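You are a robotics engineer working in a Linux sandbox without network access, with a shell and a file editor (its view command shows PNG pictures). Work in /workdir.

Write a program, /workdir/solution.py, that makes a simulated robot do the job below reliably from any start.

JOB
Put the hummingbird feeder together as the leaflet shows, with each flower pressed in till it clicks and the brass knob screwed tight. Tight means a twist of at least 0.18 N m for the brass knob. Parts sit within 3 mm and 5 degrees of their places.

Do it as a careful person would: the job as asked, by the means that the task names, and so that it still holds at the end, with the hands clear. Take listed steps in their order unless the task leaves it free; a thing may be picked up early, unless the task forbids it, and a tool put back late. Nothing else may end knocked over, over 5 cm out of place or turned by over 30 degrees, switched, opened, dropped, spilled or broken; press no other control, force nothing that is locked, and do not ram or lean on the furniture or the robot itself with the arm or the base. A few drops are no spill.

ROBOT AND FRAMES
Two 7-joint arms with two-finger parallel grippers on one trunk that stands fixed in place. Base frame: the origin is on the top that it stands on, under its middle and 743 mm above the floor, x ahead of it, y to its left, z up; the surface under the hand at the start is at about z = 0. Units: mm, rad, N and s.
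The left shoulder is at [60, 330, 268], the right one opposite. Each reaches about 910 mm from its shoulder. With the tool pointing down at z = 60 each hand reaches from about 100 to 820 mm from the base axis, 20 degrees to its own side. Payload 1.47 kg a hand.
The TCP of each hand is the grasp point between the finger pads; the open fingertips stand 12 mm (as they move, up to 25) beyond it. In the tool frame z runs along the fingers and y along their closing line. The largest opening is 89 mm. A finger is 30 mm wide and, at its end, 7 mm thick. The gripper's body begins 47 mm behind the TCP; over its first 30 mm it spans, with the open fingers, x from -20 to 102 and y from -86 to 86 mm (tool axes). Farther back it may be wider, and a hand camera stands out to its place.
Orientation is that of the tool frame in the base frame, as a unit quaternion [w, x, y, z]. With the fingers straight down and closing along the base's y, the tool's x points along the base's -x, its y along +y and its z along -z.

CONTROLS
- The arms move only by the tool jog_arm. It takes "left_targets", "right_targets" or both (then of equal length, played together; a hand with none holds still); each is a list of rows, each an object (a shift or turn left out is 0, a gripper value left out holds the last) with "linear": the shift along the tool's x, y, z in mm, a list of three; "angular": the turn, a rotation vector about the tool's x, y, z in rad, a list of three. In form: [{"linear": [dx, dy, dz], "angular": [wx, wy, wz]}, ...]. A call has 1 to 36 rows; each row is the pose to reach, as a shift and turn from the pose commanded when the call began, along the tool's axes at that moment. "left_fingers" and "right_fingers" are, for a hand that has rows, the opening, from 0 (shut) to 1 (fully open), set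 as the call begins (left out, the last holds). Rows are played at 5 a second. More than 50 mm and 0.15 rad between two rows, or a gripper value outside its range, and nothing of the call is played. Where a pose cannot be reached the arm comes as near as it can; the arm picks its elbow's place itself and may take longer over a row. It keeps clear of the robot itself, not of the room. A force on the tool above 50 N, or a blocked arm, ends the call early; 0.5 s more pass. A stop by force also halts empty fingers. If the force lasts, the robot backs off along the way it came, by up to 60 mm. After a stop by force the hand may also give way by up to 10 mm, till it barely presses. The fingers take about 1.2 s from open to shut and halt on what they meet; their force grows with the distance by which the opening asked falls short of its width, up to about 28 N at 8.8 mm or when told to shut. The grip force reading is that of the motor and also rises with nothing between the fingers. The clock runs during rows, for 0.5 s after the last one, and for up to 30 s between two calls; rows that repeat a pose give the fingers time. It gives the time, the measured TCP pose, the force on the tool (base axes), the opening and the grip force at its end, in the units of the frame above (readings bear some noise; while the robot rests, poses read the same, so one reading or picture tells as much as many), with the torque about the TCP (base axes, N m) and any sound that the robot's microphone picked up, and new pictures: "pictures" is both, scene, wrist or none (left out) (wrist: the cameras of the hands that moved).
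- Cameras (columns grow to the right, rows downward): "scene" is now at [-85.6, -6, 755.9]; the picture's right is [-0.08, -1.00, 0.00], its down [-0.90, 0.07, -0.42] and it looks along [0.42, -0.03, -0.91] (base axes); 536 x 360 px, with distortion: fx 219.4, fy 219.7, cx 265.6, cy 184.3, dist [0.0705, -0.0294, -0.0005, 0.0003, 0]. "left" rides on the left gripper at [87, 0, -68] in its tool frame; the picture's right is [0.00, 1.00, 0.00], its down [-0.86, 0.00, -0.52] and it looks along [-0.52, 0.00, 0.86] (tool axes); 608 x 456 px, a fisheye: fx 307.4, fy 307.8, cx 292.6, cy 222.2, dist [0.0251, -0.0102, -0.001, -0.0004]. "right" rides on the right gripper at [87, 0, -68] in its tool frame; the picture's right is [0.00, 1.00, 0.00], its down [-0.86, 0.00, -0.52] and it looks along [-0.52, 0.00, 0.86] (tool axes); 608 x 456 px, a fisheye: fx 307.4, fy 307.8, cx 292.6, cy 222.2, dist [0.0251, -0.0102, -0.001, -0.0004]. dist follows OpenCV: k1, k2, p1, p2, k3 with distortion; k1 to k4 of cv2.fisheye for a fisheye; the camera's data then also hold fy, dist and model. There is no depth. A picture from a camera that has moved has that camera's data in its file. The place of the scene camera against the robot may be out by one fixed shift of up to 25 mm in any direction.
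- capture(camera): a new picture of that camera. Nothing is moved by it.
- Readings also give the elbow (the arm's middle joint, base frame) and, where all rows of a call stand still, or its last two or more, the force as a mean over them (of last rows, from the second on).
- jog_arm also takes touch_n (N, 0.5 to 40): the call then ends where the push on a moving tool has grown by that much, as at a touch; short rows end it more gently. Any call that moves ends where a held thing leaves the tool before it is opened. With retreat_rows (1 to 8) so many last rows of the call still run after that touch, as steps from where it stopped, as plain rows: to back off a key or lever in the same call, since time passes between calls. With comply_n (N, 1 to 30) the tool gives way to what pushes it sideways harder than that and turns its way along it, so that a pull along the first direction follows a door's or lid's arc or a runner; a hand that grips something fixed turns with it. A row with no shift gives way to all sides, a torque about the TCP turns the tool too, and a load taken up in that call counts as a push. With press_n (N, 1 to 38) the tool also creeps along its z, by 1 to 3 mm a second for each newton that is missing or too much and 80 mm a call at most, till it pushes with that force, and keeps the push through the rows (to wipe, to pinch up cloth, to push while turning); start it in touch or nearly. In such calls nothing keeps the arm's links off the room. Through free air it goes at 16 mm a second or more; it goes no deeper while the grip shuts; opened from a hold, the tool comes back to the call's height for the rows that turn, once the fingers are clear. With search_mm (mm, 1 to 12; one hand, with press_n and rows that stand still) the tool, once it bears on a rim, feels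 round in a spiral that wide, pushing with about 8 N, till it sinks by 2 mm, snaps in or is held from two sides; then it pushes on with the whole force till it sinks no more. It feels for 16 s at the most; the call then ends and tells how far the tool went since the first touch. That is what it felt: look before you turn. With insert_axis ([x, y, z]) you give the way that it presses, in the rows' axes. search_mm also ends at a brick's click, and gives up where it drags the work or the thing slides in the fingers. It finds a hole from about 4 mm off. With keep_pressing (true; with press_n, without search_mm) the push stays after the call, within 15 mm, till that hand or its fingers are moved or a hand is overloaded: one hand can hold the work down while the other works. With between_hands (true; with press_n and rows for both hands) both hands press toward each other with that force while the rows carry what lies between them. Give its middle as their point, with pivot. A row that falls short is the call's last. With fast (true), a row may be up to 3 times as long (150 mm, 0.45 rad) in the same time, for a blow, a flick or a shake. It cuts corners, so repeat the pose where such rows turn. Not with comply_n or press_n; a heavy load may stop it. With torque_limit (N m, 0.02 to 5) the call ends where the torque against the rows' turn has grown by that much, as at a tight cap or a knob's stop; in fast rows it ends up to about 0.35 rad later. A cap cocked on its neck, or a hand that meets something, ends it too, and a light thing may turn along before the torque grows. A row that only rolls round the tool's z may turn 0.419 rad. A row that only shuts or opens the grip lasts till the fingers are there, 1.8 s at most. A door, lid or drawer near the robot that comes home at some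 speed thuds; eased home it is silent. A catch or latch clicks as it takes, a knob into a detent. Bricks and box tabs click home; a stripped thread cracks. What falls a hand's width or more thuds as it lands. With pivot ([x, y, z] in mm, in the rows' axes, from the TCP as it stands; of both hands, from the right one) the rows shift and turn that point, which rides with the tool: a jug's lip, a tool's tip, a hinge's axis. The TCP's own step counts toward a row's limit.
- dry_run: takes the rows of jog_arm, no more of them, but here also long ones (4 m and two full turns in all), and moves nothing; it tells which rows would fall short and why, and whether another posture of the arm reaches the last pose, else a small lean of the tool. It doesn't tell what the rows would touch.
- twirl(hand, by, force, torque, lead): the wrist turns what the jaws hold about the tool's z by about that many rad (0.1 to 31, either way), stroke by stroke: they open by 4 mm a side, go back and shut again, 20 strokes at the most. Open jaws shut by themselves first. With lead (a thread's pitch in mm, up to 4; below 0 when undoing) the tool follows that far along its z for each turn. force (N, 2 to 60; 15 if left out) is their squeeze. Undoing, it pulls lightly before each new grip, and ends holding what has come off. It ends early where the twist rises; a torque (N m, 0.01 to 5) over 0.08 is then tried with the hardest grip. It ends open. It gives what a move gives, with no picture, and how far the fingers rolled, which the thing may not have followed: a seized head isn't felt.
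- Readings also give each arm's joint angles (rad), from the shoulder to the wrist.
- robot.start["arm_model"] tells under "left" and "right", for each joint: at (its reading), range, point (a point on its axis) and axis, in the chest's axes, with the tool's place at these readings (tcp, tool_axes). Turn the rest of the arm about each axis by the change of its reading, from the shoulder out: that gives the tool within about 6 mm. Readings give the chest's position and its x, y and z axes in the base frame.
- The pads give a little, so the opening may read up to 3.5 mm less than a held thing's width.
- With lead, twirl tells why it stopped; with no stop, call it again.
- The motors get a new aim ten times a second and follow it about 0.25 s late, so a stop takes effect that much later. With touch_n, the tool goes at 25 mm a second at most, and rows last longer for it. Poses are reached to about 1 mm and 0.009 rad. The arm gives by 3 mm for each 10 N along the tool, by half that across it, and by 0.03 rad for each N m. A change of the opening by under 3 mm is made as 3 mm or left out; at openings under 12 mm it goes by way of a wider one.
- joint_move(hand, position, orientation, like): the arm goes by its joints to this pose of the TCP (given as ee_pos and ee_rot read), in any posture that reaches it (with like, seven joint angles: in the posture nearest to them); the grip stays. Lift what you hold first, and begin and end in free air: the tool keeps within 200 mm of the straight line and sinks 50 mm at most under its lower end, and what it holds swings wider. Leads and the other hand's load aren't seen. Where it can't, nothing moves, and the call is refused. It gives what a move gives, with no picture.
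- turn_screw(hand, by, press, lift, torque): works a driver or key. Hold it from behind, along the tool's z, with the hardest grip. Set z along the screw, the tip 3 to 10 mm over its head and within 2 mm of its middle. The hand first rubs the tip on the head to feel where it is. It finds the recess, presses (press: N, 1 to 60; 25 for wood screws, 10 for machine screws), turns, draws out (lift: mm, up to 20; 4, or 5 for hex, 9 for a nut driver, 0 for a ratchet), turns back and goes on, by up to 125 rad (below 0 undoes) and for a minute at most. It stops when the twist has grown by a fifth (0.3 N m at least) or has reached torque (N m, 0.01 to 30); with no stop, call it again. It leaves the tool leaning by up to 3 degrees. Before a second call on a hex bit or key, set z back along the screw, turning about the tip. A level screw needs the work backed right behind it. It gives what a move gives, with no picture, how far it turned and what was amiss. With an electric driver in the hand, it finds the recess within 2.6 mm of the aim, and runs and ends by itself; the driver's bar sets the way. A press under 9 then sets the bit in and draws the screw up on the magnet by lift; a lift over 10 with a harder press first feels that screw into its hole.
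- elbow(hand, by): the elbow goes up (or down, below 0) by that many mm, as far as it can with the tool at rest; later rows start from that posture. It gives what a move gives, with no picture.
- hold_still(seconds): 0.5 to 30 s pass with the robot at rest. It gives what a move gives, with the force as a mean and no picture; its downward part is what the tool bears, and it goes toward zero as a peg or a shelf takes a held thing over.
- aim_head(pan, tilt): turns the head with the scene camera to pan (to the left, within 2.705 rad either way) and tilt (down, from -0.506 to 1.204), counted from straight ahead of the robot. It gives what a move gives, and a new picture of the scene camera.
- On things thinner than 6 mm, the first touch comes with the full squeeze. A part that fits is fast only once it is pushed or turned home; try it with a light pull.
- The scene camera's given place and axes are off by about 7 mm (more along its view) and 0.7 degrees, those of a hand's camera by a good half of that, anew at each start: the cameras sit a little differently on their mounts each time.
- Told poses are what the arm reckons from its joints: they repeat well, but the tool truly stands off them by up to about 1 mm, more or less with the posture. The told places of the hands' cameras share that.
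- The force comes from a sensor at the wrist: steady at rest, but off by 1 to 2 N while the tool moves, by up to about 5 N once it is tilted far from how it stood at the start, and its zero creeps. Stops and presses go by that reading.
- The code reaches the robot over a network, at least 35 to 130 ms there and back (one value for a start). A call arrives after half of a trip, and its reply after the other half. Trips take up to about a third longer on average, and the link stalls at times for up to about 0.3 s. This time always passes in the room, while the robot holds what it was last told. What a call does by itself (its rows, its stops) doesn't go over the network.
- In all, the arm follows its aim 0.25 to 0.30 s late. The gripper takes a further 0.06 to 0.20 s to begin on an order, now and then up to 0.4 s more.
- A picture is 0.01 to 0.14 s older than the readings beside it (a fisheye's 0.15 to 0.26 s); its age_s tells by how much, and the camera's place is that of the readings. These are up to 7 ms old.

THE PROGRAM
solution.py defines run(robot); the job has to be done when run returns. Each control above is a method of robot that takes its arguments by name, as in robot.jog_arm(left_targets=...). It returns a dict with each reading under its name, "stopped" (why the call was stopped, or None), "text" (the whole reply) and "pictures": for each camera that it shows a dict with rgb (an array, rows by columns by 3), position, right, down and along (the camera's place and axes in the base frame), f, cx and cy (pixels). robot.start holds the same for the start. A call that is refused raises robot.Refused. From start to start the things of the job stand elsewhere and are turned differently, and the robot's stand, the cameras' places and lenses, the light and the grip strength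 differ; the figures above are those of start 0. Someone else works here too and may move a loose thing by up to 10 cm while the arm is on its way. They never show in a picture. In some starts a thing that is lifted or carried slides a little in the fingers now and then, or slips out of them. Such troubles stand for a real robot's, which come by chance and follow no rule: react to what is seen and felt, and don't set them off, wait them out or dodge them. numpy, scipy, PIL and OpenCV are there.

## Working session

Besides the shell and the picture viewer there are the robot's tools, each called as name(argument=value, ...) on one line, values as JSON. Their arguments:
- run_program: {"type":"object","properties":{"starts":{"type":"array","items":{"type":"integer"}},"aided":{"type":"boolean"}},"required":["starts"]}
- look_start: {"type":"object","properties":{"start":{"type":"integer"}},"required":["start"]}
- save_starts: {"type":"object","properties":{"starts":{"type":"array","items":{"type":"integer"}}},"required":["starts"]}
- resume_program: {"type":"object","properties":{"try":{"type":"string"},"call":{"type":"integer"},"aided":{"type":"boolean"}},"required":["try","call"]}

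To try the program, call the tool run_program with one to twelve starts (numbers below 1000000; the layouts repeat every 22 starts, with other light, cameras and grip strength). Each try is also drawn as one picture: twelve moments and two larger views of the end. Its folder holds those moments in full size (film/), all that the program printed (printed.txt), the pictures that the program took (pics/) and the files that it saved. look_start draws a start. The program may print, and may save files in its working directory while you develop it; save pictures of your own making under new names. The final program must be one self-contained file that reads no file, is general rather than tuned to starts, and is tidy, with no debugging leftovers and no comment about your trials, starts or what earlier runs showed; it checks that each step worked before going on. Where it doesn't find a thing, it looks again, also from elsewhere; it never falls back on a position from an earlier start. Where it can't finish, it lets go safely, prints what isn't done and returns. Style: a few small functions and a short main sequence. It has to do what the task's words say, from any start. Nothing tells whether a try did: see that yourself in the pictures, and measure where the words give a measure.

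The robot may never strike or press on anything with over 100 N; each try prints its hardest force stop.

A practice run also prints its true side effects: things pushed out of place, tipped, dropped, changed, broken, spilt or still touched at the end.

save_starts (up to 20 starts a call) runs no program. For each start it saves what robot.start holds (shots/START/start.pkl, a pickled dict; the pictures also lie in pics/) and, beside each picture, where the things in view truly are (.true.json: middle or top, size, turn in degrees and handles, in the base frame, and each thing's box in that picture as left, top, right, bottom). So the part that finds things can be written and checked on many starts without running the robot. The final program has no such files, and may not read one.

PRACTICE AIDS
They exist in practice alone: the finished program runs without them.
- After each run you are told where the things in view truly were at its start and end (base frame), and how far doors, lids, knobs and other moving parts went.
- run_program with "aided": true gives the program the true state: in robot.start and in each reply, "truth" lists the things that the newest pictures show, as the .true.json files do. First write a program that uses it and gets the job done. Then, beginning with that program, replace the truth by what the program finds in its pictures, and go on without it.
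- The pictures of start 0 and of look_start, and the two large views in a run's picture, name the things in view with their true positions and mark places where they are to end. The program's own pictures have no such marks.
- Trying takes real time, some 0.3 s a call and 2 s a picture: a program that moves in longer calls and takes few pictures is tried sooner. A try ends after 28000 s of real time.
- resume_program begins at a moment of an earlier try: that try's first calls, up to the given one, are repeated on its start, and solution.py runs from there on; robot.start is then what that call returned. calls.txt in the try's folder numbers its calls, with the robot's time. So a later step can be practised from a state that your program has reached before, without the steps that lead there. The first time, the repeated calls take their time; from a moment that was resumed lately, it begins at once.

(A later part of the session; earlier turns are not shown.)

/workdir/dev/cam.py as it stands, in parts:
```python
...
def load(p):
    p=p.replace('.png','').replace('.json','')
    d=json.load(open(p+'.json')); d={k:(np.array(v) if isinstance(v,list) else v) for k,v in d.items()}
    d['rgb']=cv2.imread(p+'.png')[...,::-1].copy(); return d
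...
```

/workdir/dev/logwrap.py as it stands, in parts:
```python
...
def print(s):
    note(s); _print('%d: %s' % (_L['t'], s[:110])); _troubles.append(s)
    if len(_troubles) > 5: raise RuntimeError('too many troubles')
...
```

```bash
cd /workdir; cat src/f_task.py; cat src/a_shapes.py
```

```text
# ---------------------------------------------------------------- taking and laying down

SAG = 7                 # how far a load may have slid down in the fingers
PALM = 46.2             # from the TCP back to the gripper's body


def look_closely(bench, thing, views):
    """The loose thing as these close views show it; it may have rolled or been moved."""
    colour, others = thing.kind.colour, [t for t in bench.loose + bench.feeder if t is not thing]
    found = [recognise(kinds_at(thing.middle, views, colour), thing.pose, views, thing.floor)]
    if found[0][1] < 1.5 * SURE:
        found += find(views, colour, 1, others)
    seen, score = max(found, key=lambda result: result[1])
    if score < SURE:
        raise Trouble(f"the {thing.kind.name} is not where it was")
    return seen


def side_view(bench, arm, thing):
    """A close view across a tipped thing, which shows the way that it points."""
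    poses = np.array([backed([*thing.pose[:3], thing.pose[3] + turn, lean], LOOK_BACK + 25)
                      for turn in (-2, -1.3, 1.3, 2) for lean in (-0.3, 0, 0.5)])
    costs = effort(arm, poses, hand_balls(OPEN), bench.solids(), True)
    bench.travel(arm, poses[np.argmin(costs)], OPEN)
    return arm.look()


def approach(bench, thing, grip):
    """Bring the hand to just short of the thing and aim anew. Returns the thing as it is seen from
    there, or None if it lies so differently that it needs another plan."""
    views = [side_view(bench, grip.arm, thing)] if thing.tipped else []
    bench.travel(grip.arm, backed(grip.pose, LOOK_BACK), thing.kind.width + PLAY)
    seen = look_closely(bench, thing, views + [grip.arm.look()])
    bench.loose[bench.loose.index(thing)] = seen
    turn = wrap(seen.pose[3] - thing.pose[3]) * seen.tipped
    changes = apart(seen.pose, thing.pose) / 12, (seen.pose[4] - thing.pose[4]) / 0.2, turn / 0.3
    if seen.kind is not thing.kind or max(np.abs(changes)) > 1:
        return None
    point = seen.pose[:3] + grip.pose[:3] + tool_axes(grip.pose) @ grip.offset - thing.pose[:3]
    grip.pose = tool_at(point, grip.offset, grip.pose[3] + turn, grip.pose[4])
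    return seen


def take(bench, thing, grip):
    arm, kind = grip.arm, thing.kind
    bench.tried.append(grip)
    arm.move(backed(grip.pose, 50))
    if arm.feel(grip.pose, 4, force=4):
        if length(arm.pose[:3] - grip.pose[:3]) > 3:
            raise Trouble(f"the fingers met something on the way to the {kind.name}")
        arm.move(backed(arm.pose, 1.5))
    arm.fingers(0)
    if arm.opening < 5 or abs(arm.opening - kind.width) > 3 and not grip.rough:
        raise Trouble(f"the fingers missed the {kind.name}")
    grip.pose = arm.pose
    grip.offset = (thing.pose[:3] - arm.pose[:3]) @ tool_axes(arm.pose)
    grip.offset[1] = 0
    arm.grip = grip
    bench.loose.remove(thing)


def let_go(arm, by=LOOK_BACK):
    """Open the fingers a little and draw the hand up."""
    arm.grip = None
    arm.fingers(arm.opening + 10)
    arm.move(raised(arm.pose, by))


def lay_down(bench, arm, goal):
    bench.travel(arm, raised(goal, 40))
    if not arm.feel(raised(goal, 10), 4):
        arm.feel(raised(goal, -4), 1.5)
    let_go(arm)


# ---------------------------------------------------------------- putting the feeder together

def find_seat(bench, arm, goal):
    """Look at the feeder past the load; returns the goal as it has to be."""
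    grip, kind, axes = arm.grip, arm.grip.kind, tool_axes(goal)
    seat, eye = goal[:3] + axes @ grip.offset, axes @ (CAMERA - grip.offset) + kind.grip * UP
    sides = np.array([0.82, -0.82, 1.25, -1.25, 1.7, -1.7])
    past = max(50, kind.bulk[0][0] + 22) * level(goal[3] + sides)
    beside = np.tile(raised(goal, ROD_TOP + 16 - kind.seat), (len(sides), 1))
    beside[:, :2] += (bench.top.pose[:3] - seat - past - (past - eye) * 30 / eye[2])[:, :2]
    costs = effort(arm, beside, grip.shape, bench.solids() + bench.other(arm).solids, False)
    costs += 10 * abs(sides) + np.maximum(130 + kind.bulk[0][0] - apart(beside, arm.shoulder), 0)
    bench.travel(arm, beside[np.argmin(costs)])
    view = arm.look()
    view.hide(view.from_tool(grip.offset) + kind.mesh[:, ::6].reshape(-1, 3))
    if not bench.check_feeder([view], bench.top.pose) or bench.to_do[0] is not kind:
        raise Trouble("the feeder is not as it was")
    return tool_at(min(bench.seats(kind), key=lambda other: apart(other, seat)), grip.offset, *goal[3:])


def lower(arm, height, slack, search):
    """Bring the tool down to within `slack` of that height, feeling for the hole wherever the
    load catches; tells whether it got there."""
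    for _ in range(4):
        if not arm.feel(raised(arm.pose, height - 6 - arm.pose[2]), 2):
            return False
        caught = arm.pose[2]
        if caught < height + slack:
            return True
        if not arm.press(10, search_mm=search) and arm.pose[2] > caught - 5:
            return False
        if arm.pose[2] < height + slack + SAG:
            return True
    return False


def insert(bench, arm, goal):
    """Set the load into its seat; returns the seat."""
    kind = arm.grip.kind
    entry = (COVER_PLATE if kind is FLOWER else ROD_TOP) - kind.seat
    for search in (4, 7):
        goal = find_seat(bench, arm, goal)
        above = raised(goal, arm.pose[2] - goal[2])
        arm.move(above)
        arm.move(raised(goal, entry + 12))
        if lower(arm, ROD_TOP - PALM if kind is MOAT else goal[2], 10 if kind is KNOB else 4, search):
            return goal[:3] + tool_axes(goal) @ arm.grip.offset
        if arm.feel(raised(arm.pose, above[2] - arm.pose[2]), 5, force=10):
            let_go(arm)
            break
    raise Trouble(f"the {kind.name} did not go into its seat")


def click_in(arm, seat):
    """Push the flower home with the shut fingertips; it has to click, or to be home already."""
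    yaw, lean = arm.pose[3:]
    edge = np.array([15 * np.sign(lean) * (abs(lean) > 0.1), 0, 0])
    home = tool_at(np.append(seat[:2], FLOWER_TOP), fingertip(0) * UP - edge, yaw, lean)
    arm.move(raised(home, 12), 0)
    if not arm.feel(raised(home, -4), 2) or arm.pose[2] > home[2] + 9:
        raise Trouble("the flower does not stand in its port")
    for force in (16, 24, 32):
        if not arm.clicked:
            arm.press(force)
    if not arm.clicked:
        arm.move(raised(home, 20))
        arm.feel(raised(home, -4), 1.5)
        if arm.pose[2] > home[2] + 2:
            raise Trouble("the flower does not click")
    arm.move(raised(arm.pose, 30))


def screw_tight(arm):
    """Turn the knob; tells whether the wrist came to feel the torque."""
    arm.grip = None
    for _ in range(5):
        arm.reading = arm.robot.twirl(hand=arm.name, by=25, force=25, torque=0.25, lead=1.25)
        if "rose to the torque asked for" in arm.reading["text"]:
            return True
    return False


def look_back(bench, arm):
    """Draw the hand up and see how the feeder stands now; returns the view."""
    arm.move(raised(arm.pose, ROD_TOP + 65 - arm.pose[2]), OPEN)
    view = arm.look()
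    if not bench.check_feeder([view], bench.top.pose):
        raise Trouble("the feeder is not where it was")
    return view


def install(bench, arm, goal):
    kind, count, arm.clicked = arm.grip.kind, len(bench.feeder), False
    seat = insert(bench, arm, goal)
    tight = kind is KNOB and screw_tight(arm)
    let_go(arm, 26)
    if kind is FLOWER:
        click_in(arm, seat)
        bench.clicks += 1
    view = look_back(bench, arm)
    if kind is KNOB:
        knob, score = fit(ways_to_lie(KNOB, seat, KNOB.seat)[:1], [view], (1, 1, 7, 0, 0, 0))
        bench.tight = tight and score > SURE and knob.floor < KNOB.seat + 3
    if len(bench.feeder) == count and not bench.tight:
        raise Trouble(f"the {kind.name} is not home")


def press_flowers(bench):
    """Push on each flower in the cover, as one of them is not known to have clicked."""
    for port in np.flatnonzero(bench.filled):
        flower = Thing(FLOWER, np.append(bench.ports[port], (0, 0, 0)))
        grip = next(iter(grips(bench, flower, bench.solids(bench.feeder[4:]))), None)
        if not grip:
            raise Trouble("a flower in the cover cannot be reached")
        bench.park(bench.other(grip.arm), [flower.pose])
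        bench.travel(grip.arm, raised(grip.pose, 60), OPEN)
        look_back(bench, grip.arm)
        grip.arm.clicked = False
        click_in(grip.arm, bench.ports[port])
    bench.clicks = bench.filled.sum()


# ---------------------------------------------------------------- the main sequence

def advance(bench):
    """Take the next part and fit it, or lay it down where it is easier to take."""
    thing, grip, goal, laid = choose(bench, bench.to_do[0])
    thing = approach(bench, thing, grip)
    if not thing:
        return
    take(bench, thing, grip)
    if laid:
        lay_down(bench, grip.arm, goal)
        bench.loose.append(laid)
    else:
        install(bench, grip.arm, goal)


def free_hands(bench):
    """Put back what a hand still holds, draw the hands clear and set the arms straight."""
    for arm in bench.arms:
        if arm.grip:
            lay_down(bench, arm, arm.grip.pose)
        elif bench.stale and arm.pose[2] < ROD_TOP + 40:
            let_go(arm)
        if arm.tangled:
            arm.move(raised(arm.pose, 340 - arm.pose[2]))
            arm.untangle()


def next_step(bench):
    free_hands(bench)
    if bench.stale:
        bench.survey()
    elif len(bench.feeder[4:]) > bench.clicks:
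        press_flowers(bench)
    else:
        advance(bench)


def withdraw(bench):
    free_hands(bench)
    for arm in bench.arms:
        bench.park(arm, [thing.pose for thing in bench.feeder] or [(200, 0)])


def attempt(step, bench, robot):
    try:
        step(bench)
    except (Trouble, robot.Refused) as trouble:
        print(f"A step failed: {trouble}.")
        bench.stale = True


def run(robot):
    bench = Bench(robot)
    for _ in range(60):
        if not bench.to_do or bench.surveys > 8:
            break
        attempt(next_step, bench, robot)
    attempt(withdraw, bench, robot)
    print("Not done: " + ", ".join(kind.name for kind in bench.to_do) if bench.to_do else "Done.")
"""Puts the hummingbird feeder together: moat, basin, cover, six flowers, brass knob.

Units are mm, rad and N, in the base frame.
A tool pose is (x, y, z, yaw, lean): yaw points to the camera's side of the hand, and lean
swings the fingers toward that side. The fingers always close along a level line.
A thing's pose is (x, y, z, heading, tilt, spin): the point on its axis where it is gripped,
the way and the angle that its top is tipped, and its turn about its own axis.
"""
import re
from dataclasses import dataclass, replace
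from functools import cached_property
from itertools import chain, groupby, islice, product

import cv2
import numpy as np
from scipy import ndimage, optimize
from scipy.spatial.transform import Rotation
from scipy.stats import qmc

PI = np.pi
UP = np.array([0.0, 0.0, 1.0])


class Trouble(Exception):
    """A step did not go as it should and has to be tried anew."""


# ---------------------------------------------------------------- geometry

def wrap(angle):
    return (angle + PI) % (2 * PI) - PI


def length(v):
    return np.linalg.norm(v, axis=-1)


def unit(v):
    return v / (length(v)[..., None] + 1e-9)


def level(angle):
    """Level unit vectors at these bearings."""
    return np.stack([np.cos(angle), np.sin(angle), np.zeros_like(angle)], -1)


def turns(count, period=2 * PI):
    return np.arange(count) * period / count


def apart(a, b):
    """Distance on the table's plane."""
    return length(np.asarray(a)[..., :2] - np.asarray(b)[..., :2])


def raised(pose, by):
    pose = np.array(pose, float)
    pose[..., 2] += by
    return pose


def tool_axes(pose):
    yaw, lean = np.asarray(pose)[..., 3], np.asarray(pose)[..., 4, None]
    return np.stack([level(yaw) * np.cos(lean) + UP * np.sin(lean), level(yaw - PI / 2),
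                     level(yaw) * np.sin(lean) - UP * np.cos(lean)], -1)


def backed(pose, by):
    """The tool pose drawn back along its fingers."""
    pose = np.array(pose, float)
    pose[..., :3] -= by * tool_axes(pose)[..., 2]
    return pose


def tool_at(point, offset, yaw, lean):
    """The tool pose that brings `offset` (tool axes) to `point`."""
    pose = np.array([0, 0, 0, yaw, lean], float)
    pose[:3] = point - tool_axes(pose) @ offset
    return pose


def thing_axes(pose):
    return Rotation.from_euler("ZYZ", pose[..., 3:]).as_matrix()


# A solid is a function that gives the distance of points from it, below zero inside.

def outside(*excess):
    return np.sqrt(sum(np.maximum(e, 0) ** 2 for e in excess)) + np.minimum(np.max(excess, 0), 0)


def box(centre, half, axes=np.eye(3)):
    return lambda points: outside(*np.moveaxis(abs((points - centre) @ axes) - half, -1, 0))


def post(centre, radius, bottom, top):
    return lambda points: outside(apart(points, centre) - radius,
                                  np.maximum(points[..., 2] - top, bottom - points[..., 2]))


def balls(centres, radii):
    return lambda points: (length(points[..., None, :] - centres) - radii).min(-1)


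# ---------------------------------------------------------------- the things of the job

ROD_TOP = 168
PORT_RADIUS = 50
COVER_PLATE = 129
FLOWER_TOP = 144.7


def petals(radius, angle):
    return radius * (1 - (radius > 12) * 0.16 * (1 - abs(np.cos(2.5 * angle))))


def oblong(radius, angle):
    return radius / np.maximum(abs(np.cos(angle)), abs(np.sin(angle)) / 1.6)


@dataclass(eq=False)
class Kind:
    """A shape, given as a (radius, height) profile that is swept round the axis."""
    name: str
    colour: str
    profile: list
    bulk: list              # (radius, top) of upright cylinders that enclose it
    grip: float = 0         # height at which the fingers take it
    width: float = 0        # its width there
    bite: float = 0         # how far below that the fingertips go
    seat: float = 0         # height of its underside in the finished feeder
    rests: tuple = (0,)     # tilts, in degrees, at which it can lie
    period: float = 0       # spin after which it looks the same again; 0 if it is round
    outline: object = None  # radius as a function of the angle, if it is not round
    rings: tuple = ()       # further circles (height, radius) that show as edges

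    @cached_property
    def mesh(self):
        """Surface points by profile point and angle, counted from the grip point."""
        radius, height = np.array(self.profile, float).T
        angle = turns(60)
        radius = self.outline(radius[:, None], angle) if self.outline else radius[:, None]
        return radius[..., None] * level(angle) + (height - self.grip)[:, None, None] * UP

    @cached_property
    def section(self):
        """The solid part of the profile, in cells of half a millimetre."""
        cells = np.zeros((400, 400), np.uint8)
        half = np.array(self.profile) * 2
        for side in (1, -1):
            cv2.fillPoly(cells, [np.int32(half * (side, 1) + (200, 10))], 1)
        return cv2.erode(cells, np.ones((5, 5))) > 0

    def contains(self, points):
        radius = length(points[..., :2])
        if self.outline:
            angle = np.arctan2(points[..., 1], points[..., 0])
            radius = radius ** 2 / (self.outline(radius, angle) + 1e-9)
        row = np.clip(2 * (points[..., 2] + self.grip) + 10.5, 0, 399).astype(int)
        return self.section[row, np.clip(2 * radius + 200.5, 0, 399).astype(int)]

    def rest_height(self, tilt):
        """Height of the grip point over what it lies on."""
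        radius, height = np.array(self.profile, float).T
        return (radius * abs(np.sin(tilt)) - (height - self.grip) * np.cos(tilt)).max()


FOOT = Kind("foot", "stone",
            [(0, 0), (73, 0), (75, 12), (71.5, 26), (58, 40), (34, 52), (10.5, 55), (10.5, 58),
             (3.6, 58), (3.6, ROD_TOP), (0, ROD_TOP)], [(77, 40), (55, 58), (5, ROD_TOP)])
ROD = Kind("rod", "yellow", [(3.6, 0), (3.6, 20), (3.6, 40), (0, 40)], [(5, 40)], seat=ROD_TOP - 40)
HOLDER = Kind("flower holder", "wood", [(0, 0), (55, 0), (55, 18), (0, 18)], [(88, 18)],
              period=PI, outline=oblong)
MOAT = Kind("ant moat", "copper",
            [(4, 0), (27, 0), (28, 19), (24.3, 19), (24.3, 3), (11, 3), (11, 34), (4, 34), (4, 1)],
            [(29, 20), (11, 34)], grip=30, width=20.5, bite=7, seat=58)
BASIN = Kind("basin", "green",
             [(4, 0), (68, 0), (71, 34), (67, 34), (67, 6), (10.2, 6), (10.2, 34), (4, 34), (4, 1)],
             [(72, 34)], grip=25, width=20.2, bite=11, seat=92)
COVER = Kind("cover", "red",
             [(4, 0), (74.7, 0), (74.7, 9), (15, 9), (15, 34), (4, 34), (4, 1)],
             [(94, 9), (15, 34)], grip=24, width=29.6, bite=11, seat=120,
             rings=((7.5, 94), (7.5, 89.8)))
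FLOWER = Kind("flower", "yellow",
              [(0, 0), (3.6, 0), (4.5, 2), (4.5, 9), (9.5, 9), (15, 17), (15, 24.2), (0, 24.2)],
              [(15, 25)], grip=21, width=28.7, bite=11.5, seat=120.5, rests=(0, 58, 180),
              period=2 * PI / 5, outline=petals, rings=((24.2, 4.3),))
KNOB = Kind("brass knob", "yellow",
            [(0, 0), (13.6, 0), (15.1, 14), (8, 14), (8, 20.5), (5, 23.2), (0, 25)],
            [(15, 25)], grip=9, width=29.2, bite=5.5, seat=154, rests=(0, 88, 137))
KINDS = (FOOT, HOLDER, COVER, BASIN, MOAT, FLOWER, KNOB)


@dataclass(eq=False)
class Thing:
    kind: Kind
    pose: np.ndarray

    @property
    def upright(self):
        return abs(self.pose[4]) < 0.2

    @property
    def tipped(self):
        return 0.2 <= self.pose[4] < 3

    @property
    def floor(self):
        """Height of its lowest point."""
        return self.pose[2] - self.kind.rest_height(self.pose[4])

    @property
    def middle(self):
        """The middle of the box around it."""
        surface = self.kind.mesh.reshape(-1, 3) @ thing_axes(self.pose).T
        return self.pose[:3] + (surface.min(0) + surface.max(0)) / 2

    @property
    def solids(self):
        if self.kind is HOLDER:
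            return [box(self.pose[:3], (55, 88, 18), thing_axes(self.pose))]
        bulk = self.kind.bulk
        if not self.upright:
            surface = self.kind.mesh @ thing_axes(self.pose).T
            bulk = [(length(surface[..., :2]).max(), np.ptp(surface[..., 2]))]
        return [post(self.pose, radius, self.floor, self.floor + top) for radius, top in bulk]


@dataclass
class Leaflet:
    """A tent of card; `foot` is the middle of its printed side's lower edge."""
    foot: np.ndarray
    facing: float

    @property
    def axes(self):
        """Toward the reader, to the reader's right, up."""
        return np.stack([level(self.facing), level(self.facing + PI / 2), UP], -1)

    @property
    def corners(self):
        local = [(x, y, z) for x, z in ((0, 0), (-135, 265), (-195, 0)) for y in (-213, 213)]
        return self.foot + np.array(local) @ self.axes.T

    def solid(self, points):
        x, y, z = np.moveaxis((points - self.foot) @ self.axes, -1, 0)
        section = np.max([0.891 * x + 0.454 * z, -0.975 * (x + 195) + 0.22 * z, z - 267], 0)
        return outside(section, abs(y) - 212) - 4
```

```bash
cd /workdir; cat src/b_view.py src/b2_fit.py src/b3_find.py; cat dev/build.sh dev/logwrap.py dev/ed.py
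```

```text
# ---------------------------------------------------------------- pictures

OPEN = 88.8
CAMERA = np.array([87, 0, -68])
# Middle and spread of log(red / green) and log(green / blue), counted from the table's own.
TINTS = {"yellow": ((0.15, 1.15), (0.27, 0.72)), "copper": ((0.82, 0.72), (0.45, 0.36)),
         "red": ((1.1, 0), (0.62, 0.28)), "green": ((-0.27, -0.02), (0.14, 0.13)),
         "wood": ((0.17, 0.24), (0.11, 0.1)), "table": ((0, 0), (0.16, 0.2)),
         "stone": ((-0.06, -0.14), (0.14, 0.1))}


def fingertip(opening):
    """How far the fingertips stand beyond the TCP."""
    return np.interp(opening, (0, 18, 31, 44, 58, 71, OPEN), (24.4, 25.3, 25, 23.8, 21.6, 18.5, 12.3))


def blur(image, sigma):
    return cv2.GaussianBlur(np.float32(image), (0, 0), sigma)


class View:
    """A picture of a hand's camera. `mount` is how that camera sits off its told place:
    a shift and a turn about the TCP, both in tool axes."""

    def __init__(self, picture, tool, opening, mount):
        self.picture, self.tool, self.opening = picture, tool, opening
        self.rgb = np.float32(picture["rgb"])
        self.set_mount(mount)

    def set_mount(self, mount):
        shift, turn = mount.reshape(2, 3) @ tool_axes(self.tool).T
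        turn = Rotation.from_rotvec(turn).as_matrix()
        self.eye = self.tool[:3] + turn @ (self.picture["position"] - self.tool[:3]) + shift
        self.axes = turn @ np.column_stack([self.picture[way] for way in ("right", "down", "along")])

    def from_tool(self, points):
        return self.tool[:3] + points @ tool_axes(self.tool).T

    def project(self, points):
        lens, local = self.picture, (points - self.eye) @ self.axes
        aside = np.hypot(local[..., :1], local[..., 1:2]) + 1e-9
        angle = np.minimum(np.arctan2(aside, local[..., 2:]), 1.4)
        scale = angle * np.polyval([*lens["dist"][::-1], 1], angle ** 2) / aside
        return local[..., :2] * scale * (lens["f"], lens["fy"]) + (lens["cx"], lens["cy"])

    def sample(self, image, points):
        """The image's values where a two-dimensional array of points shows."""
        return cv2.remap(image, np.float32(self.project(points)), None, cv2.INTER_LINEAR)

    def shadow(self, points):
        """The pixels that a convex body with these corners hides."""
        mask = np.zeros(self.rgb.shape[:2], np.uint8)
        pixels = np.int32(self.project(points.reshape(-1, 3)).round())
        return cv2.dilate(cv2.fillConvexPoly(mask, cv2.convexHull(pixels), 1), np.ones((7, 7))) > 0

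    @cached_property
    def free(self):
        """One where the picture shows the room, zero where the hand or the lens's rim is."""
        row, column = np.indices(self.rgb.shape[:2])
        free = np.hypot(column - self.picture["cx"], row - self.picture["cy"]) < 330
        y, tip = self.opening / 2, fingertip(self.opening)
        finger = [(y, tip), (y + 8, tip), (y, tip - 55), (y + 15, tip - 55)]
        knuckle = [(y + 6, tip - 36), (y + 22, tip - 36), (y + 52, -62), (y, -62)]
        palm = [(0, -46), (70, -46), (0, -80), (70, -80)]
        for side, body in product((1, -1), (finger, knuckle, palm)):
            corners = np.array([(x, side * y, z) for x in (-15, 16) for y, z in body])
            free &= ~self.shadow(self.from_tool(corners))
        return np.float32(free)

    @cached_property
    def edges(self):
        """For each pixel, how clear an edge it is on, as a vector at twice the edge's angle."""
        light = self.rgb * (1 + (self.rgb / 255) ** 5)
        slope_y, slope_x = np.gradient(blur(light, 0.7), axis=(0, 1))
        slope = (slope_y - 1j * slope_x) / (blur(light, 3) + 20)
        field = ((2.5 * slope - 1.5 * slope.mean(-1, keepdims=True)) ** 2).sum(-1)
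        strength = np.sqrt(abs(field)) + 1e-9
        field /= strength * (blur(cv2.dilate(strength, np.ones((5, 5))), 1) + 0.1)
        return np.float32(np.dstack([field.real, field.imag, np.ones(field.shape)]))

    @cached_property
    def tint(self):
        tint = -np.diff(np.log(blur(self.rgb, 0.8) + 6))
        dull = (self.free > 0) & (abs(tint - (0.06, 0.1)) < (0.2, 0.3)).all(-1)
        return tint - np.median(tint[dull], 0)

    def colour(self, name):
        """How much each pixel is of that colour; stone is speckled, and sun bleaches pale things."""
        middle, spread = np.float32(TINTS[name])
        amount = np.clip(1.5 - length((self.tint - middle) / spread) ** 2, 0, 1)
        if name == "stone":
            speckle = blur(length(self.edges[..., :2]), 4) - length(blur(self.edges[..., :2], 4))
            amount *= np.clip(6 * speckle - 0.9, 0, 1)
        if name in ("yellow", "wood"):
            red, green = self.rgb[..., 0], self.rgb[..., 1]
            bleached = np.minimum((green - 215) / 15, (green + 14 - red) / 8)
            amount = np.maximum(amount, np.minimum(bleached, 0.7))
        return amount

    def hide(self, corners):
        self.free[self.shadow(np.linspace(corners[:, None], corners, 6))] = 0

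    def match(self, field, pieces):
        """How well each set of short lines (set, line, end, xyz) lies on edges, and its weight."""
        ends = self.project(pieces)
        middle = np.float32(ends.mean(2))
        way = (ends[:, :, 1] - ends[:, :, 0]) @ (1, 1j) + 1e-6
        weight = np.sqrt(abs(way))
        seen = cv2.remap(field, middle, None, cv2.INTER_LINEAR)
        agreement = (seen[..., :2] @ (1, -1j) * (way / abs(way)) ** 2).real
        return np.array([(weight * agreement).sum(1), (weight * seen[..., 2]).sum(1)])


# ---------------------------------------------------------------- fitting shapes to pictures

SCATTER = np.vstack([np.zeros(6), 2 * qmc.Halton(6, scramble=False).random(240)[1:] - 1])
ROUNDS = ((1, 2.5), (0.45, 1.5), (0.2, 0.8), (0.08, 0.3))
FINGER_EDGES = ([(-13, 44.4, 11.3), (13, 44.4, 11.3)], [(-14.5, 44.4, 10), (-14.5, 44.4, -22)],
                [(14.3, 46.5, 11.7), (14.3, 51.5, 11.7)], [(14.3, 52, 10), (14.3, 53.3, -25)])


def pieces_of(points):
    return np.stack([points[:-1], points[1:]], 1)


def find_mount(views):
    """Where the camera truly sits on the hand, from the outline of the open fingers."""
    half = np.vstack([pieces_of(np.linspace(*ends, 12)) for ends in FINGER_EDGES])
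    fingers, view = np.vstack([half, half * (1, -1, 1)]), views[0]
    edges, shift = np.mean([v.edges for v in views], 0), np.zeros(3)
    for reach, sigma in ((12, 6), (6, 3), (3, 2), (1.5, 1)):
        tries, field = shift + reach * SCATTER[:, :3], blur(edges, sigma)
        total, weight = view.match(field, view.from_tool(fingers - tries[:, None, None]))
        shift = tries[np.argmax(total / weight)]

    def misfit(mount):
        moved, turn = fingers - mount[:3], mount[3:]
        total, weight = view.match(field, view.from_tool(moved - np.cross(turn, moved))[None])[:, 0]
        return 100 * turn @ turn - total / weight

    simplex = np.append(shift, (0, 0, 0)) + np.eye(7, 6) * np.repeat((0.7, 0.006), 3)
    return optimize.fmin(misfit, simplex[-1], initial_simplex=simplex, xtol=0.01, disp=False)


def outline(kind, eye):
    """The rims and contours that show from `eye`, as short lines in the shape's own axes."""
    here, beside = kind.mesh, np.roll(kind.mesh, -1, 1)
    normal = unit(np.cross(beside[1:] - here[:-1], here[1:] - beside[:-1]))
    facing = ((eye - (here[1:] + beside[:-1]) / 2) * normal).sum(-1) > 0
    rim = (facing[1:] != facing[:-1]) | facing[1:] & ((normal[1:] * normal[:-1]).sum(-1) < 0.4)
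    contours = np.stack([here[:-1], here[1:]], 2)[facing != np.roll(facing, 1, 1)]
    circle = level(np.linspace(0, 2 * PI, 41))
    pieces = np.vstack([np.stack([here[1:-1], beside[1:-1]], 2)[rim],
                        *(pieces_of(np.linspace(a, b, 2 + int(length(b - a) / 2))) for a, b in contours),
                        *(pieces_of(raised(r * circle, z - kind.grip)) for z, r in kind.rings)])
    middle = pieces.mean(1, keepdims=True)
    sight = middle + unit(eye - middle) * np.geomspace(2, 120, 24)[:, None]
    return pieces[~kind.contains(sight).any(1)]


def likeness(kind, poses, views, fields):
    """How well the views show that shape at each of these poses, which lie close together."""
    axes, sums = thing_axes(poses), 0
    for view, field in zip(views, fields):
        pieces = outline(kind, (view.eye - poses[0, :3]) @ axes[0])
        placed = poses[:, None, :3] + pieces.reshape(-1, 3) @ axes.transpose(0, 2, 1)
        total, weight = view.match(field, placed.reshape(len(poses), -1, 2, 3))
        if kind is FLOWER and unit(view.eye - poses[0, :3]) @ axes[0, :, 2] > 0.2:
            red_eye = view.sample(view.tint, poses[None, :, :3] + 3.2 * axes[..., 2])[0, :, 0]
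            total += weight * np.clip(red_eye - 0.36, -0.12, 0.08)
        sums = sums + np.array([total, weight])
    return sums[0] / (sums[1] + 15)


def fit(guesses, views, reach):
    """The best fit within `reach` (for each number of a pose) of the guesses, and its likeness."""
    for share, sigma in ROUNDS:
        fields = [blur(view.edges * view.free[..., None], sigma) for view in views]
        results = []
        for guess in guesses:
            tries = guess.pose + share * np.array(reach) * SCATTER[:, (0, 1, 4, 3, 5, 2)]
            scores = likeness(guess.kind, tries, views, fields)
            results.append((Thing(guess.kind, tries[scores.argmax()]), scores.max()))
        results.sort(key=lambda result: -result[1])
        guesses = [thing for thing, _ in results[:2 + len(results) // 4]]
    return results[0]


def ways_to_lie(kind, place, floor=0.0):
    """Guesses for a thing that rests about there."""
    spins = turns(round(kind.period / 0.6), kind.period) if kind.period else [0]
    return [Thing(kind, np.array([*place[:2], floor + kind.rest_height(tilt), heading, tilt, spin]))
            for tilt in np.radians(kind.rests)
            for heading in turns(12 if 0 < tilt < PI else 1) for spin in spins]


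# ---------------------------------------------------------------- finding things on the table

CELL = 4
GRID = np.mgrid[-40:960:CELL, -860:861:CELL, 0:1].reshape(3, 250, -1).transpose(1, 2, 0)
# The red pictures on the leaflet: middle (to the right, up the sheet), half width, half height.
LEAFLET_REDS = ((150, 69, 37, 37), (50, 98, 37, 21), (-52, 33, 50, 25), (-152, 77, 31, 16),
                (148, 222, 33, 17), (-52, 202, 21, 18))


def blend(views, points, measure):
    """What the views together show at these points; the near ones count most."""
    sums = 0
    for view in views:
        seen = view.sample(np.dstack([measure(view) * view.free, view.free]), points)
        sums = sums + seen * (400 / length(points - view.eye))[..., None] ** 4
    return sums[..., 0] / (sums[..., 1] + 0.03)


def disc_mean(image, inner, outer):
    reach = int(outer / CELL)
    radius = CELL * np.hypot(*np.mgrid[-reach:reach + 1, -reach:reach + 1])
    disc = np.float32((radius >= inner) & (radius <= outer))
    return cv2.filter2D(image, -1, disc / disc.sum())


def patches(views, colour, radius, height, ground="table"):
    """Places of round patches of one colour on another, the clearest first."""
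    points = GRID + height * UP
    own = blend(views, points, lambda view: view.colour(colour))
    around = disc_mean(blend(views, points, lambda view: view.colour(ground)), radius, radius + 45)
    clear = disc_mean(own, 0, radius) - disc_mean(own, 1.3 * radius, 1.3 * radius + 12)
    clear *= np.clip(3 * around - 0.3, 0, 1)
    peaks = (clear > 0.12) & (clear == ndimage.maximum_filter(clear, int(3 * radius / CELL)))
    return points[peaks][np.argsort(-clear[peaks])]


def best_views(views, place):
    ring = (place + 25 * level(turns(8)))[None]
    return sorted(views, key=lambda v: length(v.eye - place) * (3 - 2 * v.sample(v.free, ring).mean()))[:3]


def find_leaflet(views):
    right, up = np.mgrid[-200:201:12, 10:250:12].reshape(2, -1)
    red = np.any([np.hypot((right - a) / w, (up - b) / h) < 1 for a, b, w, h in LEAFLET_REDS], 0)
    sheet = np.column_stack([-0.454 * up, right, 0.891 * up])
    tries = [Leaflet(disc * (1, 1, 0) + 31 * level(facing) - 150 * level(facing + PI / 2), facing)
             for disc in patches(views, "red", 37, 61)[:8] for facing in turns(48)]
    for reach in (25, 10, 4, 0) if tries else ():
        points = np.array([leaflet.foot + sheet @ leaflet.axes.T for leaflet in tries])
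        seen = blend(views, points, lambda view: np.clip(3 * view.tint[..., 0] - 0.2, 0, 1))
        scores = seen[:, red].mean(1) - 2 * seen[:, ~red].mean(1)
        best = tries[scores.argmax()]
        tries = [Leaflet(best.foot + (x, y, 0), best.facing + turn / 200)
                 for x, y, turn in reach * SCATTER[:, :3]]
    return best if tries and scores.max() > 0.3 else None


def kinds_at(place, views, colour):
    """The kinds that a patch of that colour may be; the knob's yellow is redder than a flower's."""
    if colour != "yellow":
        return [kind for kind in KINDS if kind.colour == colour]
    disc = place[:3] + np.array([3, 6, 9, 12])[:, None, None] * level(turns(12))
    red, yellow = np.vstack([view.sample(view.tint * view.free[..., None], disc) for view in views]).T
    clear = yellow >= 0.7 * np.percentile(abs(yellow), 90)
    redness = np.median(red[clear]) / max(np.median(yellow[clear]), 0.6) if clear.any() else 0
    return [kind for kind, fits in ((FLOWER, redness < 0.225), (KNOB, redness > 0.175)) if fits]


def recognise(kinds, place, views, floor=0.0, reach=8):
    """The thing of one of these kinds that rests about there, and its likeness. In doubt it is
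    taken to be upright, and a flower rather than the knob."""
    results = [fit(list(guesses), views, (reach, reach, 0, 0.25, 0, 0.3)) for kind in kinds
               for _, guesses in groupby(ways_to_lie(kind, place, floor), lambda guess: guess.upright)]
    return max(results, key=lambda r: r[1] + 0.16 * r[0].upright + 0.1 * (r[0].kind is FLOWER))


def find(views, colour, count, known):
    """Up to `count` things of one colour that stand on the table, other than the known ones,
    each with its likeness."""
    radius, top = next(kind for kind in KINDS if kind.colour == colour).bulk[0]
    found = []
    for place in patches(views, colour, min(radius, 80), min(top, 30) * 0.75):
        if len(found) < count and all(apart(place, thing.pose) > 0.6 * thing.kind.bulk[0][0] + 14
                                      for thing in known + [t for t, _ in found]):
            near = best_views(views, place)
            thing, score = recognise(kinds_at(place, near, colour), place, near, reach=6 + radius / 10)
            if score > 0.17:
                found.append((thing, score))
    return found


def read_ports(cover, views):
    """The cover's turn, and for each port whether it shows a flower and whether it shows at all."""
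    ports = cover.pose[:3] * (1, 1, 0) + PORT_RADIUS * level(cover.pose[5] - PI / 6 + turns(720))
    petals = raised(ports[:, None] + 9 * level(turns(12)), FLOWER_TOP)
    seen = blend(views, petals, lambda view: view.free).mean(1)
    filled = blend(views, petals, lambda view: view.colour("yellow")).mean(1) > 0.3 * seen
    circle = pieces_of(level(np.linspace(0, 2 * PI, 25)))
    eye, hole = raised(4.3 * circle, FLOWER_TOP), raised(4.8 * circle, COVER_PLATE)
    pieces = ports[:, None, None] + np.where(filled[:, None, None, None], eye, hole)
    clear = sum(view.match(blur(view.edges * view.free[..., None], 1), pieces)[0] for view in views)
    best = np.argmax(clear.reshape(6, -1).sum(0))
    return cover.pose[5] - PI / 6 + turns(720)[best], filled[best::120], seen[best::120] > 0.5


#!/bin/bash
cd /workdir
cat src/a_shapes.py src/b_view.py src/b2_fit.py src/b3_find.py src/c_arm.py src/d_bench.py src/e_plan.py src/f_task.py "$@" > solution.py
python -c "import ast;ast.parse(open('solution.py').read())" && wc -l solution.py


# ======== development logging (not part of the final program)
import pickle, time, traceback
np.set_printoptions(precision=2, suppress=True, linewidth=200)
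_L = dict(t=0.0, calls=[], views=[], n=0, truth=None, pic=0)
_F = open('dev.txt', 'w'); _print = print; _T0 = time.time(); _troubles = []
def note(*a): _print('%6.1f #%d' % (_L['t'], _L['n']), *a, flush=True, file=_F)
def print(s):
    note(s); _print('%d: %s' % (_L['t'], s[:110])); _troubles.append(s)
    if len(_troubles) > 5: raise RuntimeError('too many troubles')
class _Proxy:
    def __init__(s, r): s.r = r; s.start = r.start; s.Refused = r.Refused
    def __getattr__(s, name):
        f = getattr(s.r, name)
        def call(**k):
            if _L['t'] > 1300 or _L['n'] > 900 or time.time() - _T0 > 3000: raise RuntimeError('time guard')
            r = f(**k); _L['n'] += 1
            _L['t'] = r.get('clock', _L['t'])
            if r.get('pictures'): _L['truth'] = r.get('truth')
            h = k.get('hand') or ('left' if 'left_targets' in k else 'right')
            opts = {a: b for a, b in k.items() if 'targets' not in a}
            _L['calls'].append((name, h, opts, {a: b for a, b in r.items() if a not in ('pictures',)}))
            if name == 'elbow': note('   . elbow', k, _L['calls'][-2][3].get(h + '_elbow'), r[h + '_elbow'], r['stopped'])
            if name in ('jog_arm', 'twirl'):
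                extra = [l for l in r['text'].splitlines() if not re.match(r'(left|right|chest|clock|head )', l)]
                o = ' '.join('%s=%s' % (a.replace(h + '_', ''), np.round(b, 2)) for a, b in opts.items() if a not in ('hand', 'insert_axis'))
                note('   .', h[0], name[:3], len(k.get(h + '_targets', [])), o, np.array(r[h + '_ee_pos']), 'F', np.array(r[h + '_force']), 'w', r[h + '_width'], ' | '.join(extra)[:200])
            elif name == 'dry_run' and 'fall short' in r['text']: note('   . dry:', r['text'][:150].replace('\n', ' '))
            return r
        return call
def _wrap(owner, name, after):
    d = owner if isinstance(owner, dict) else None
    f = d[name] if d else getattr(owner, name)
    def g(*a, **k):
        r = f(*a, **k)
        try: after(r, *a, **k)
        except Exception as e: note('LOG ERROR', name, repr(e))
        return r
    if d: d[name] = g
    else: setattr(owner, name, g)
_NAMES = {'rod': 'feeder foot', 'foot': 'feeder foot', 'ant moat': 'ant moat', 'basin': 'nectar basin', 'cover': 'feeder cover', 'flower': 'feeder flower', 'brass knob': 'brass knob', 'flower holder': 'flower holder'}
def _true(t):
    c = [x for x in (_L['truth'] or []) if x['name'] == _NAMES[t.kind.name]]
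    if not c: return ''
    x = min(c, key=lambda x: apart(x['centre'], t.pose))
    return 'TRUE %s tilt %s yaw %s' % (x['centre'], x.get('tilt'), x.get('yaw'))
def _fit(r, guesses, views, reach):
    note('  fit', r[0].kind.name, r[0].pose, '%.2f' % r[1], 'v', [getattr(v, 'no', -1) for v in views], _true(r[0]))
def _look(v, arm):
    v.no = len(_L['views'])
    _L['views'].append(dict(pic={a: b for a, b in v.picture.items() if a != 'rgb'}, png=cv2.imencode('.png', v.picture['rgb'])[1], q=v.tool, w=v.opening, hand=arm.name, truth=_L['truth'], n=_L['n'], t=_L['t'], mount=arm.mount,
                            held=arm.grip and (arm.grip.kind.name, arm.grip.offset.copy(), arm.grip.righted)))
def _plan(r, bench, thing):
    if not r: return note('NO PLAN', thing.kind.name, thing.pose)
    g, goal, laid = r
    note('PLAN', thing.kind.name, thing.pose, g.arm.name, g.arm.to_polar(g.pose), 'off', g.offset, '->', g.arm.to_polar(goal), 'RELAY' if laid else '')
_wrap(globals(), 'fit', _fit); _wrap(Arm, 'look', _look); _wrap(globals(), 'plan_for', _plan)
_wrap(globals(), 'take', lambda r, b, t, g: note('TOOK', t.kind.name, 'off', g.offset))
_wrap(globals(), 'find_seat', lambda r, b, a, g: note('SEAT goal', r))
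_wrap(globals(), 'install', lambda r, b, a, g: note('INSTALLED', b.feeder[-1].kind.name))
_wrap(Bench, 'survey', lambda r, b: note('SURVEY', b.leaflet, [a.mount for a in b.arms]))
_run = run
def run(robot):
    try:
        p = _Proxy(robot); _run(p)
        r = p.capture(camera='scene')
    except Exception: note(traceback.format_exc()); _print(traceback.format_exc()[-400:])
    finally: _print('real %d s' % (time.time() - _T0)); pickle.dump(_L, open('log.pkl', 'wb'))
def ed(f,*pairs):
    p='/workdir/'+f;s=open(p).read()
    for a,b in zip(pairs[::2],pairs[1::2]):
        if isinstance(a,tuple):
            i=s.index(a[0]);j=s.index(a[1],i+1) if a[1] else len(s);s=s[:i]+b+s[j:]
        else:
            assert s.count(a)==1,(f,a,s.count(a));s=s.replace(a,b)
    open(p,'w').write(s)
```

```bash
cd /workdir; cat dev/x_joint.py; ls runs
```

```text
np.set_printoptions(precision=2, suppress=True, linewidth=200)
def run(robot):
    b = Bench(robot); L, R = b.arms
    def jm(arm, polar):
        pose = arm.from_polar(np.array(polar, float)); t = arm.reading['clock']
        try:
            arm.reading = robot.joint_move(hand=arm.name, position=pose[:3].tolist(), like=[-arm.side * polar[1], -0.3, 0, 2.3, 0, 1.0 - 2 * polar[4] * np.cos(polar[3]), arm.side * polar[3]],
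                orientation=np.roll(Rotation.from_matrix(tool_axes(pose)).as_quat(), 1).tolist())
            print(arm.name[0], polar, '%.1fs' % (arm.reading['clock'] - t), 'err', np.round(length(arm.pose[:3] - pose[:3]), 1), np.array(arm.joints), 'stray %d' % length(arm.forearm(arm.pose[None])[1][0, -1] - arm.reading[arm.name + '_elbow']), arm.reading['stopped'] or '', [l for l in arm.reading['text'].splitlines() if not re.match(r'(left|right|chest|clock|head )', l)])
        except robot.Refused as e: print(arm.name[0], polar, 'REFUSED', e)
    for p in [(400,0,305,0,0),(220,.6,305,0,.3),(560,-.45,310,0,.6),(410,-1.1,305,.3,0),(410,-.9,105,1.5,0),(410,-.5,105,-1.5,0),(350,-.5,90,.3,.5),(410,-.5,230,.6,.1),(410,-.5,260,.6,.1),
              (480,-.3,80,0,1.08),(300,-.3,230,0,.2),(330,-.3,80,2.5,1.08),(330,-.3,80,2,1.08),(330,-.3,80,1.5,1.08),(330,-.3,160,0,0),(330,-.3,40,0,0),(330,-.3,230,0,0),(133,-.8,120,0,-.25),(800,-.3,100,0,.5),(400,.5,305,0,0)]: jm(L, p)
    R.reading = L.reading
    for p in [(240,.6,305,0,0),(240,.6,120,0,0),(240,-.7,120,0,0),(240,-.7,305,0,0),(560,-.6,200,0,0),(560,0,200,0,0)]: jm(R, p)
003_start10
004_start10
005_start10
006_start10
007_start4
008_start0
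008_start1
008_start10
008_start11
008_start12
008_start14
008_start15
008_start2
008_start20
008_start21
008_start3
008_start7
009_start21
010_start0
010_start1
010_start10
010_start11
010_start12
010_start13
010_start14
010_start16
010_start2
010_start20
010_start21
010_start4
011_start0
011_start10
011_start11
011_start12
011_start13
011_start14
011_start16
011_start2
011_start20
011_start21
011_start3
011_start4
012_start11
012_start12
012_start2
012_start21
013_start25
013_start26
013_start27
013_start31
013_start32
013_start34
013_start35
013_start37
013_start38
013_start39
013_start41
013_start42
014_start26
015_start15
015_start20
015_start24
015_start26
015_start32
015_start33
015_start34
015_start36
015_start38
015_start39
015_start42
015_start43
016_start32
016_start34
016_start43
016_start44
016_start45
016_start47
016_start48
016_start49
016_start50
016_start51
016_start52
016_start53
017_start1
```

```bash
cd /workdir; cat runs/017_start1/printed.txt | cut -c1-220; cat dev/posture.py dev/jj.py; python - <<'E'
import pickle,numpy as np
s=pickle.load(open('shots/0/start.pkl','rb'))
np.set_printoptions(precision=3,suppress=True,linewidth=200)
m=s['arm_model']['left']
print(m)
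E
```

```text
l (400, 0, 305, 0, 0) 3.5s err 0.6 [ 0.03 -0.27 -0.02  2.1  -0.01  1.31  0.  ] stray 2  []
l (220, 0.6, 305, 0, 0.3) 1.9s err 0.9 [-0.59 -1.24 -0.01  2.73 -0.01  1.36  0.01] stray 3  []
l (560, -0.45, 310, 0, 0.6) 2.9s err 1.2 [ 0.43 -0.11  0.02  2.18  0.    0.48  0.  ] stray 1  []
l (410, -1.1, 305, 0.3, 0) 1.8s err 1.7 [ 1.06 -0.24  0.04  2.08  0.01  1.31  0.29] stray 2  []
l (410, -0.9, 105, 1.5, 0) 3.0s err 0.4 [ 0.86 -0.    0.04  2.44 -0.01  0.71  1.5 ] stray 0  []
l (410, -0.5, 105, -1.5, 0) 4.2s err 0.5 [ 0.62 -0.   -0.12  2.43  0.01  0.71 -1.51] stray 0  []
l (350, -0.5, 90, 0.3, 0.5) 3.5s err 0.7 [-0.08 -0.34  0.56  3.01 -0.52 -0.07  0.82] stray 56  []
l (410, -0.5, 230, 0.6, 0.1) 2.0s err 0.3 [ 0.4  -0.26  0.12  2.33 -0.03  0.99  0.63] stray 10  []
l (410, -0.5, 260, 0.6, 0.1) 1.1s err 0.2 [ 0.4  -0.29  0.12  2.26 -0.03  1.08  0.63] stray 11  []
l (480, -0.3, 80, 0, 1.08) 3.5s err 0.5 [ 0.31  0.6  -0.01  2.72 -0.01 -1.25  0.01] stray 0  []
l (300, -0.3, 230, 0, 0.2) 3.3s err 0.5 [ 0.29 -0.79  0.01  2.74  0.01  0.99  0.  ] stray 2  []
l (330, -0.3, 80, 2.5, 1.08) 3.7s err 0.9 [ 1.24  0.78 -0.78  1.89 -0.    1.64  2.55] stray 108  []
l (330, -0.3, 80, 2, 1.08) 1.5s err 0.5 [ 0.96  0.46 -0.24  2.14 -0.54  1.48  2.72] stray 17  []
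l (330, -0.3, 80, 1.5, 1.08) 1.2s err 1.0 [ 1.06  0.27 -0.2   2.45 -0.9   1.28  2.73] stray 27  []
l (330, -0.3, 160, 0, 0) 3.9s err 0.6 [ 0.29 -0.39  0.01  2.63  0.    0.9   0.01] stray 1  []
l (330, -0.3, 40, 0, 0) 1.4s err 0.4 [ 0.28 -0.05  0.02  2.75 -0.01  0.45  0.01] stray 0  []
l (330, -0.3, 230, 0, 0) 1.7s err 0.7 [ 0.28 -0.48  0.02  2.49  0.01  1.13 -0.  ] stray 2  []
l (133, -0.8, 120, 0, -0.25) 1.5s err 0.7 [ 0.55 -1.03  0.29  3.05  0.22  1.36 -0.2 ] stray 71  []
l (800, -0.3, 100, 0, 0.5) 3.2s err 0.1 [ 0.3   1.02 -0.    1.05  0.01  0.57 -0.01] stray 0  []
l (400, 0.5, 305, 0, 0) 3.0s err 0.9 [-0.5  -0.27  0.01  2.1   0.    1.31 -0.  ] stray 0  []
r (240, 0.6, 305, 0, 0) 3.7s err 0.3 [ 0.61 -0.84 -0.01  2.49 -0.    1.49  0.  ] stray 1  []
r (240, 0.6, 120, 0, 0) 1.5s err 0.3 [ 0.04 -0.82  0.64  2.94  0.54  0.99 -0.42] stray 128  []
r (240, -0.7, 120, 0, 0) 2.3s err 0.3 [-0.13 -0.82 -0.64  2.94 -0.55  0.99  0.41] stray 130  []
r (240, -0.7, 305, 0, 0) 1.6s err 0.7 [-0.68 -0.84 -0.01  2.49 -0.01  1.49  0.02] stray 4  []
r (560, -0.6, 200, 0, 0) 2.3s err 0.5 [-0.6   0.32  0.01  1.71 -0.01  1.11  0.  ] stray 0  []
r (560, 0, 200, 0, 0) 1.5s err 0.9 [-0.01  0.32  0.01  1.71 -0.    1.11  0.  ] stray 0  []
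exec(open('/workdir/dev/env.py').read())
class R: start=None
n=0
for run in sys.argv[1:]:
  for f in sorted(glob.glob('/workdir/runs/%03d_*/log.pkl'%int(run))):
    C=pickle.load(open(f,'rb'))['calls'];was={};o=[]
    for i,(nm,h,op,r) in enumerate(C):
        if nm in('capture','dry_run'):continue
        A=Arm(R,h,SIDE[h]);A.reading=r;j=np.array(A.joints)
        stray=length(A.forearm(A.pose[None])[1][0,-1]-r[h+'_elbow'])
        st=('F' if abs(j[4])>1.6 else '')+('U' if abs(j[2])>2.2 else '')+('B' if abs(j[0])>2.7 else '')+('S' if stray>200 else '')
        if nm=='joint_move':o.append('JM%d'%(i+1))
        if set(st)-set(was.get(h,'')):o.append('%s%d%s(r%d z%d y%.1f l%.1f%s)'%(h[0],i+1,st,*A.wound_polar()[[0,2,3,4]],' s%d'%stray if stray>200 else ''))
        was[h]=st
    if o:print(f[15:25].replace('_start','/'),' '.join(o)[:330])
exec(open('/workdir/dev/env.py').read())
run,s,a,b=map(int,sys.argv[1:5]);l=L(run,s)
class R: start=None
for i in range(a-1,b):
    n,h,o,r=l['calls'][i]
    if n in('capture','dry_run'):continue
    A=Arm(R,h,SIDE[h]);A.reading=r
    print(i+1,n[:3],h[0],A.wound_polar(),np.array(r[h+'_joint angles']),np.round(r[h+'_elbow']))
{'at': [1.07495, -0.50475, -0.41661, 2.14082, -0.19618, 1.46939, -2.41466], 'range': [[-3.05433, 3.05433], [-2.02458, 2.05949], [-3.05433, 3.05433], [-0.05236, 3.15905], [-3.05433, 3.05433], [-1.65806, 3.10669], [-3.05433, 3.05433]], 'point': [[60.0, 330.0, 0.0], [60.0, 330.0, 0.0], [-7.4, 454.6, 256.5], [31.3, 427.8, 279.7], [302.0, 208.0, 321.1], [302.0, 208.0, 321.1], [358.9, 157.4, 224.2]], 'axis': [[0.0, 0.0, -1.0], [0.8796, 0.4757, 0.0], [0.2301, -0.4254, -0.8753], [0.6359, 0.7466, -0.1957], [-0.7444, 0.6602, 0.1], [0.6634, 0.7482, -0.0018], [0.0002, 0.0022, 1.0]], 'slides': [False, False, False, False, False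, False, False], 'tcp': [358.8, 157.0, 74.4], 'tool_axes': [[-1.0, -0.0016, 0.0002], [-0.0016, 1.0, -0.0022], [-0.0002, -0.0022, -1.0]]}
```

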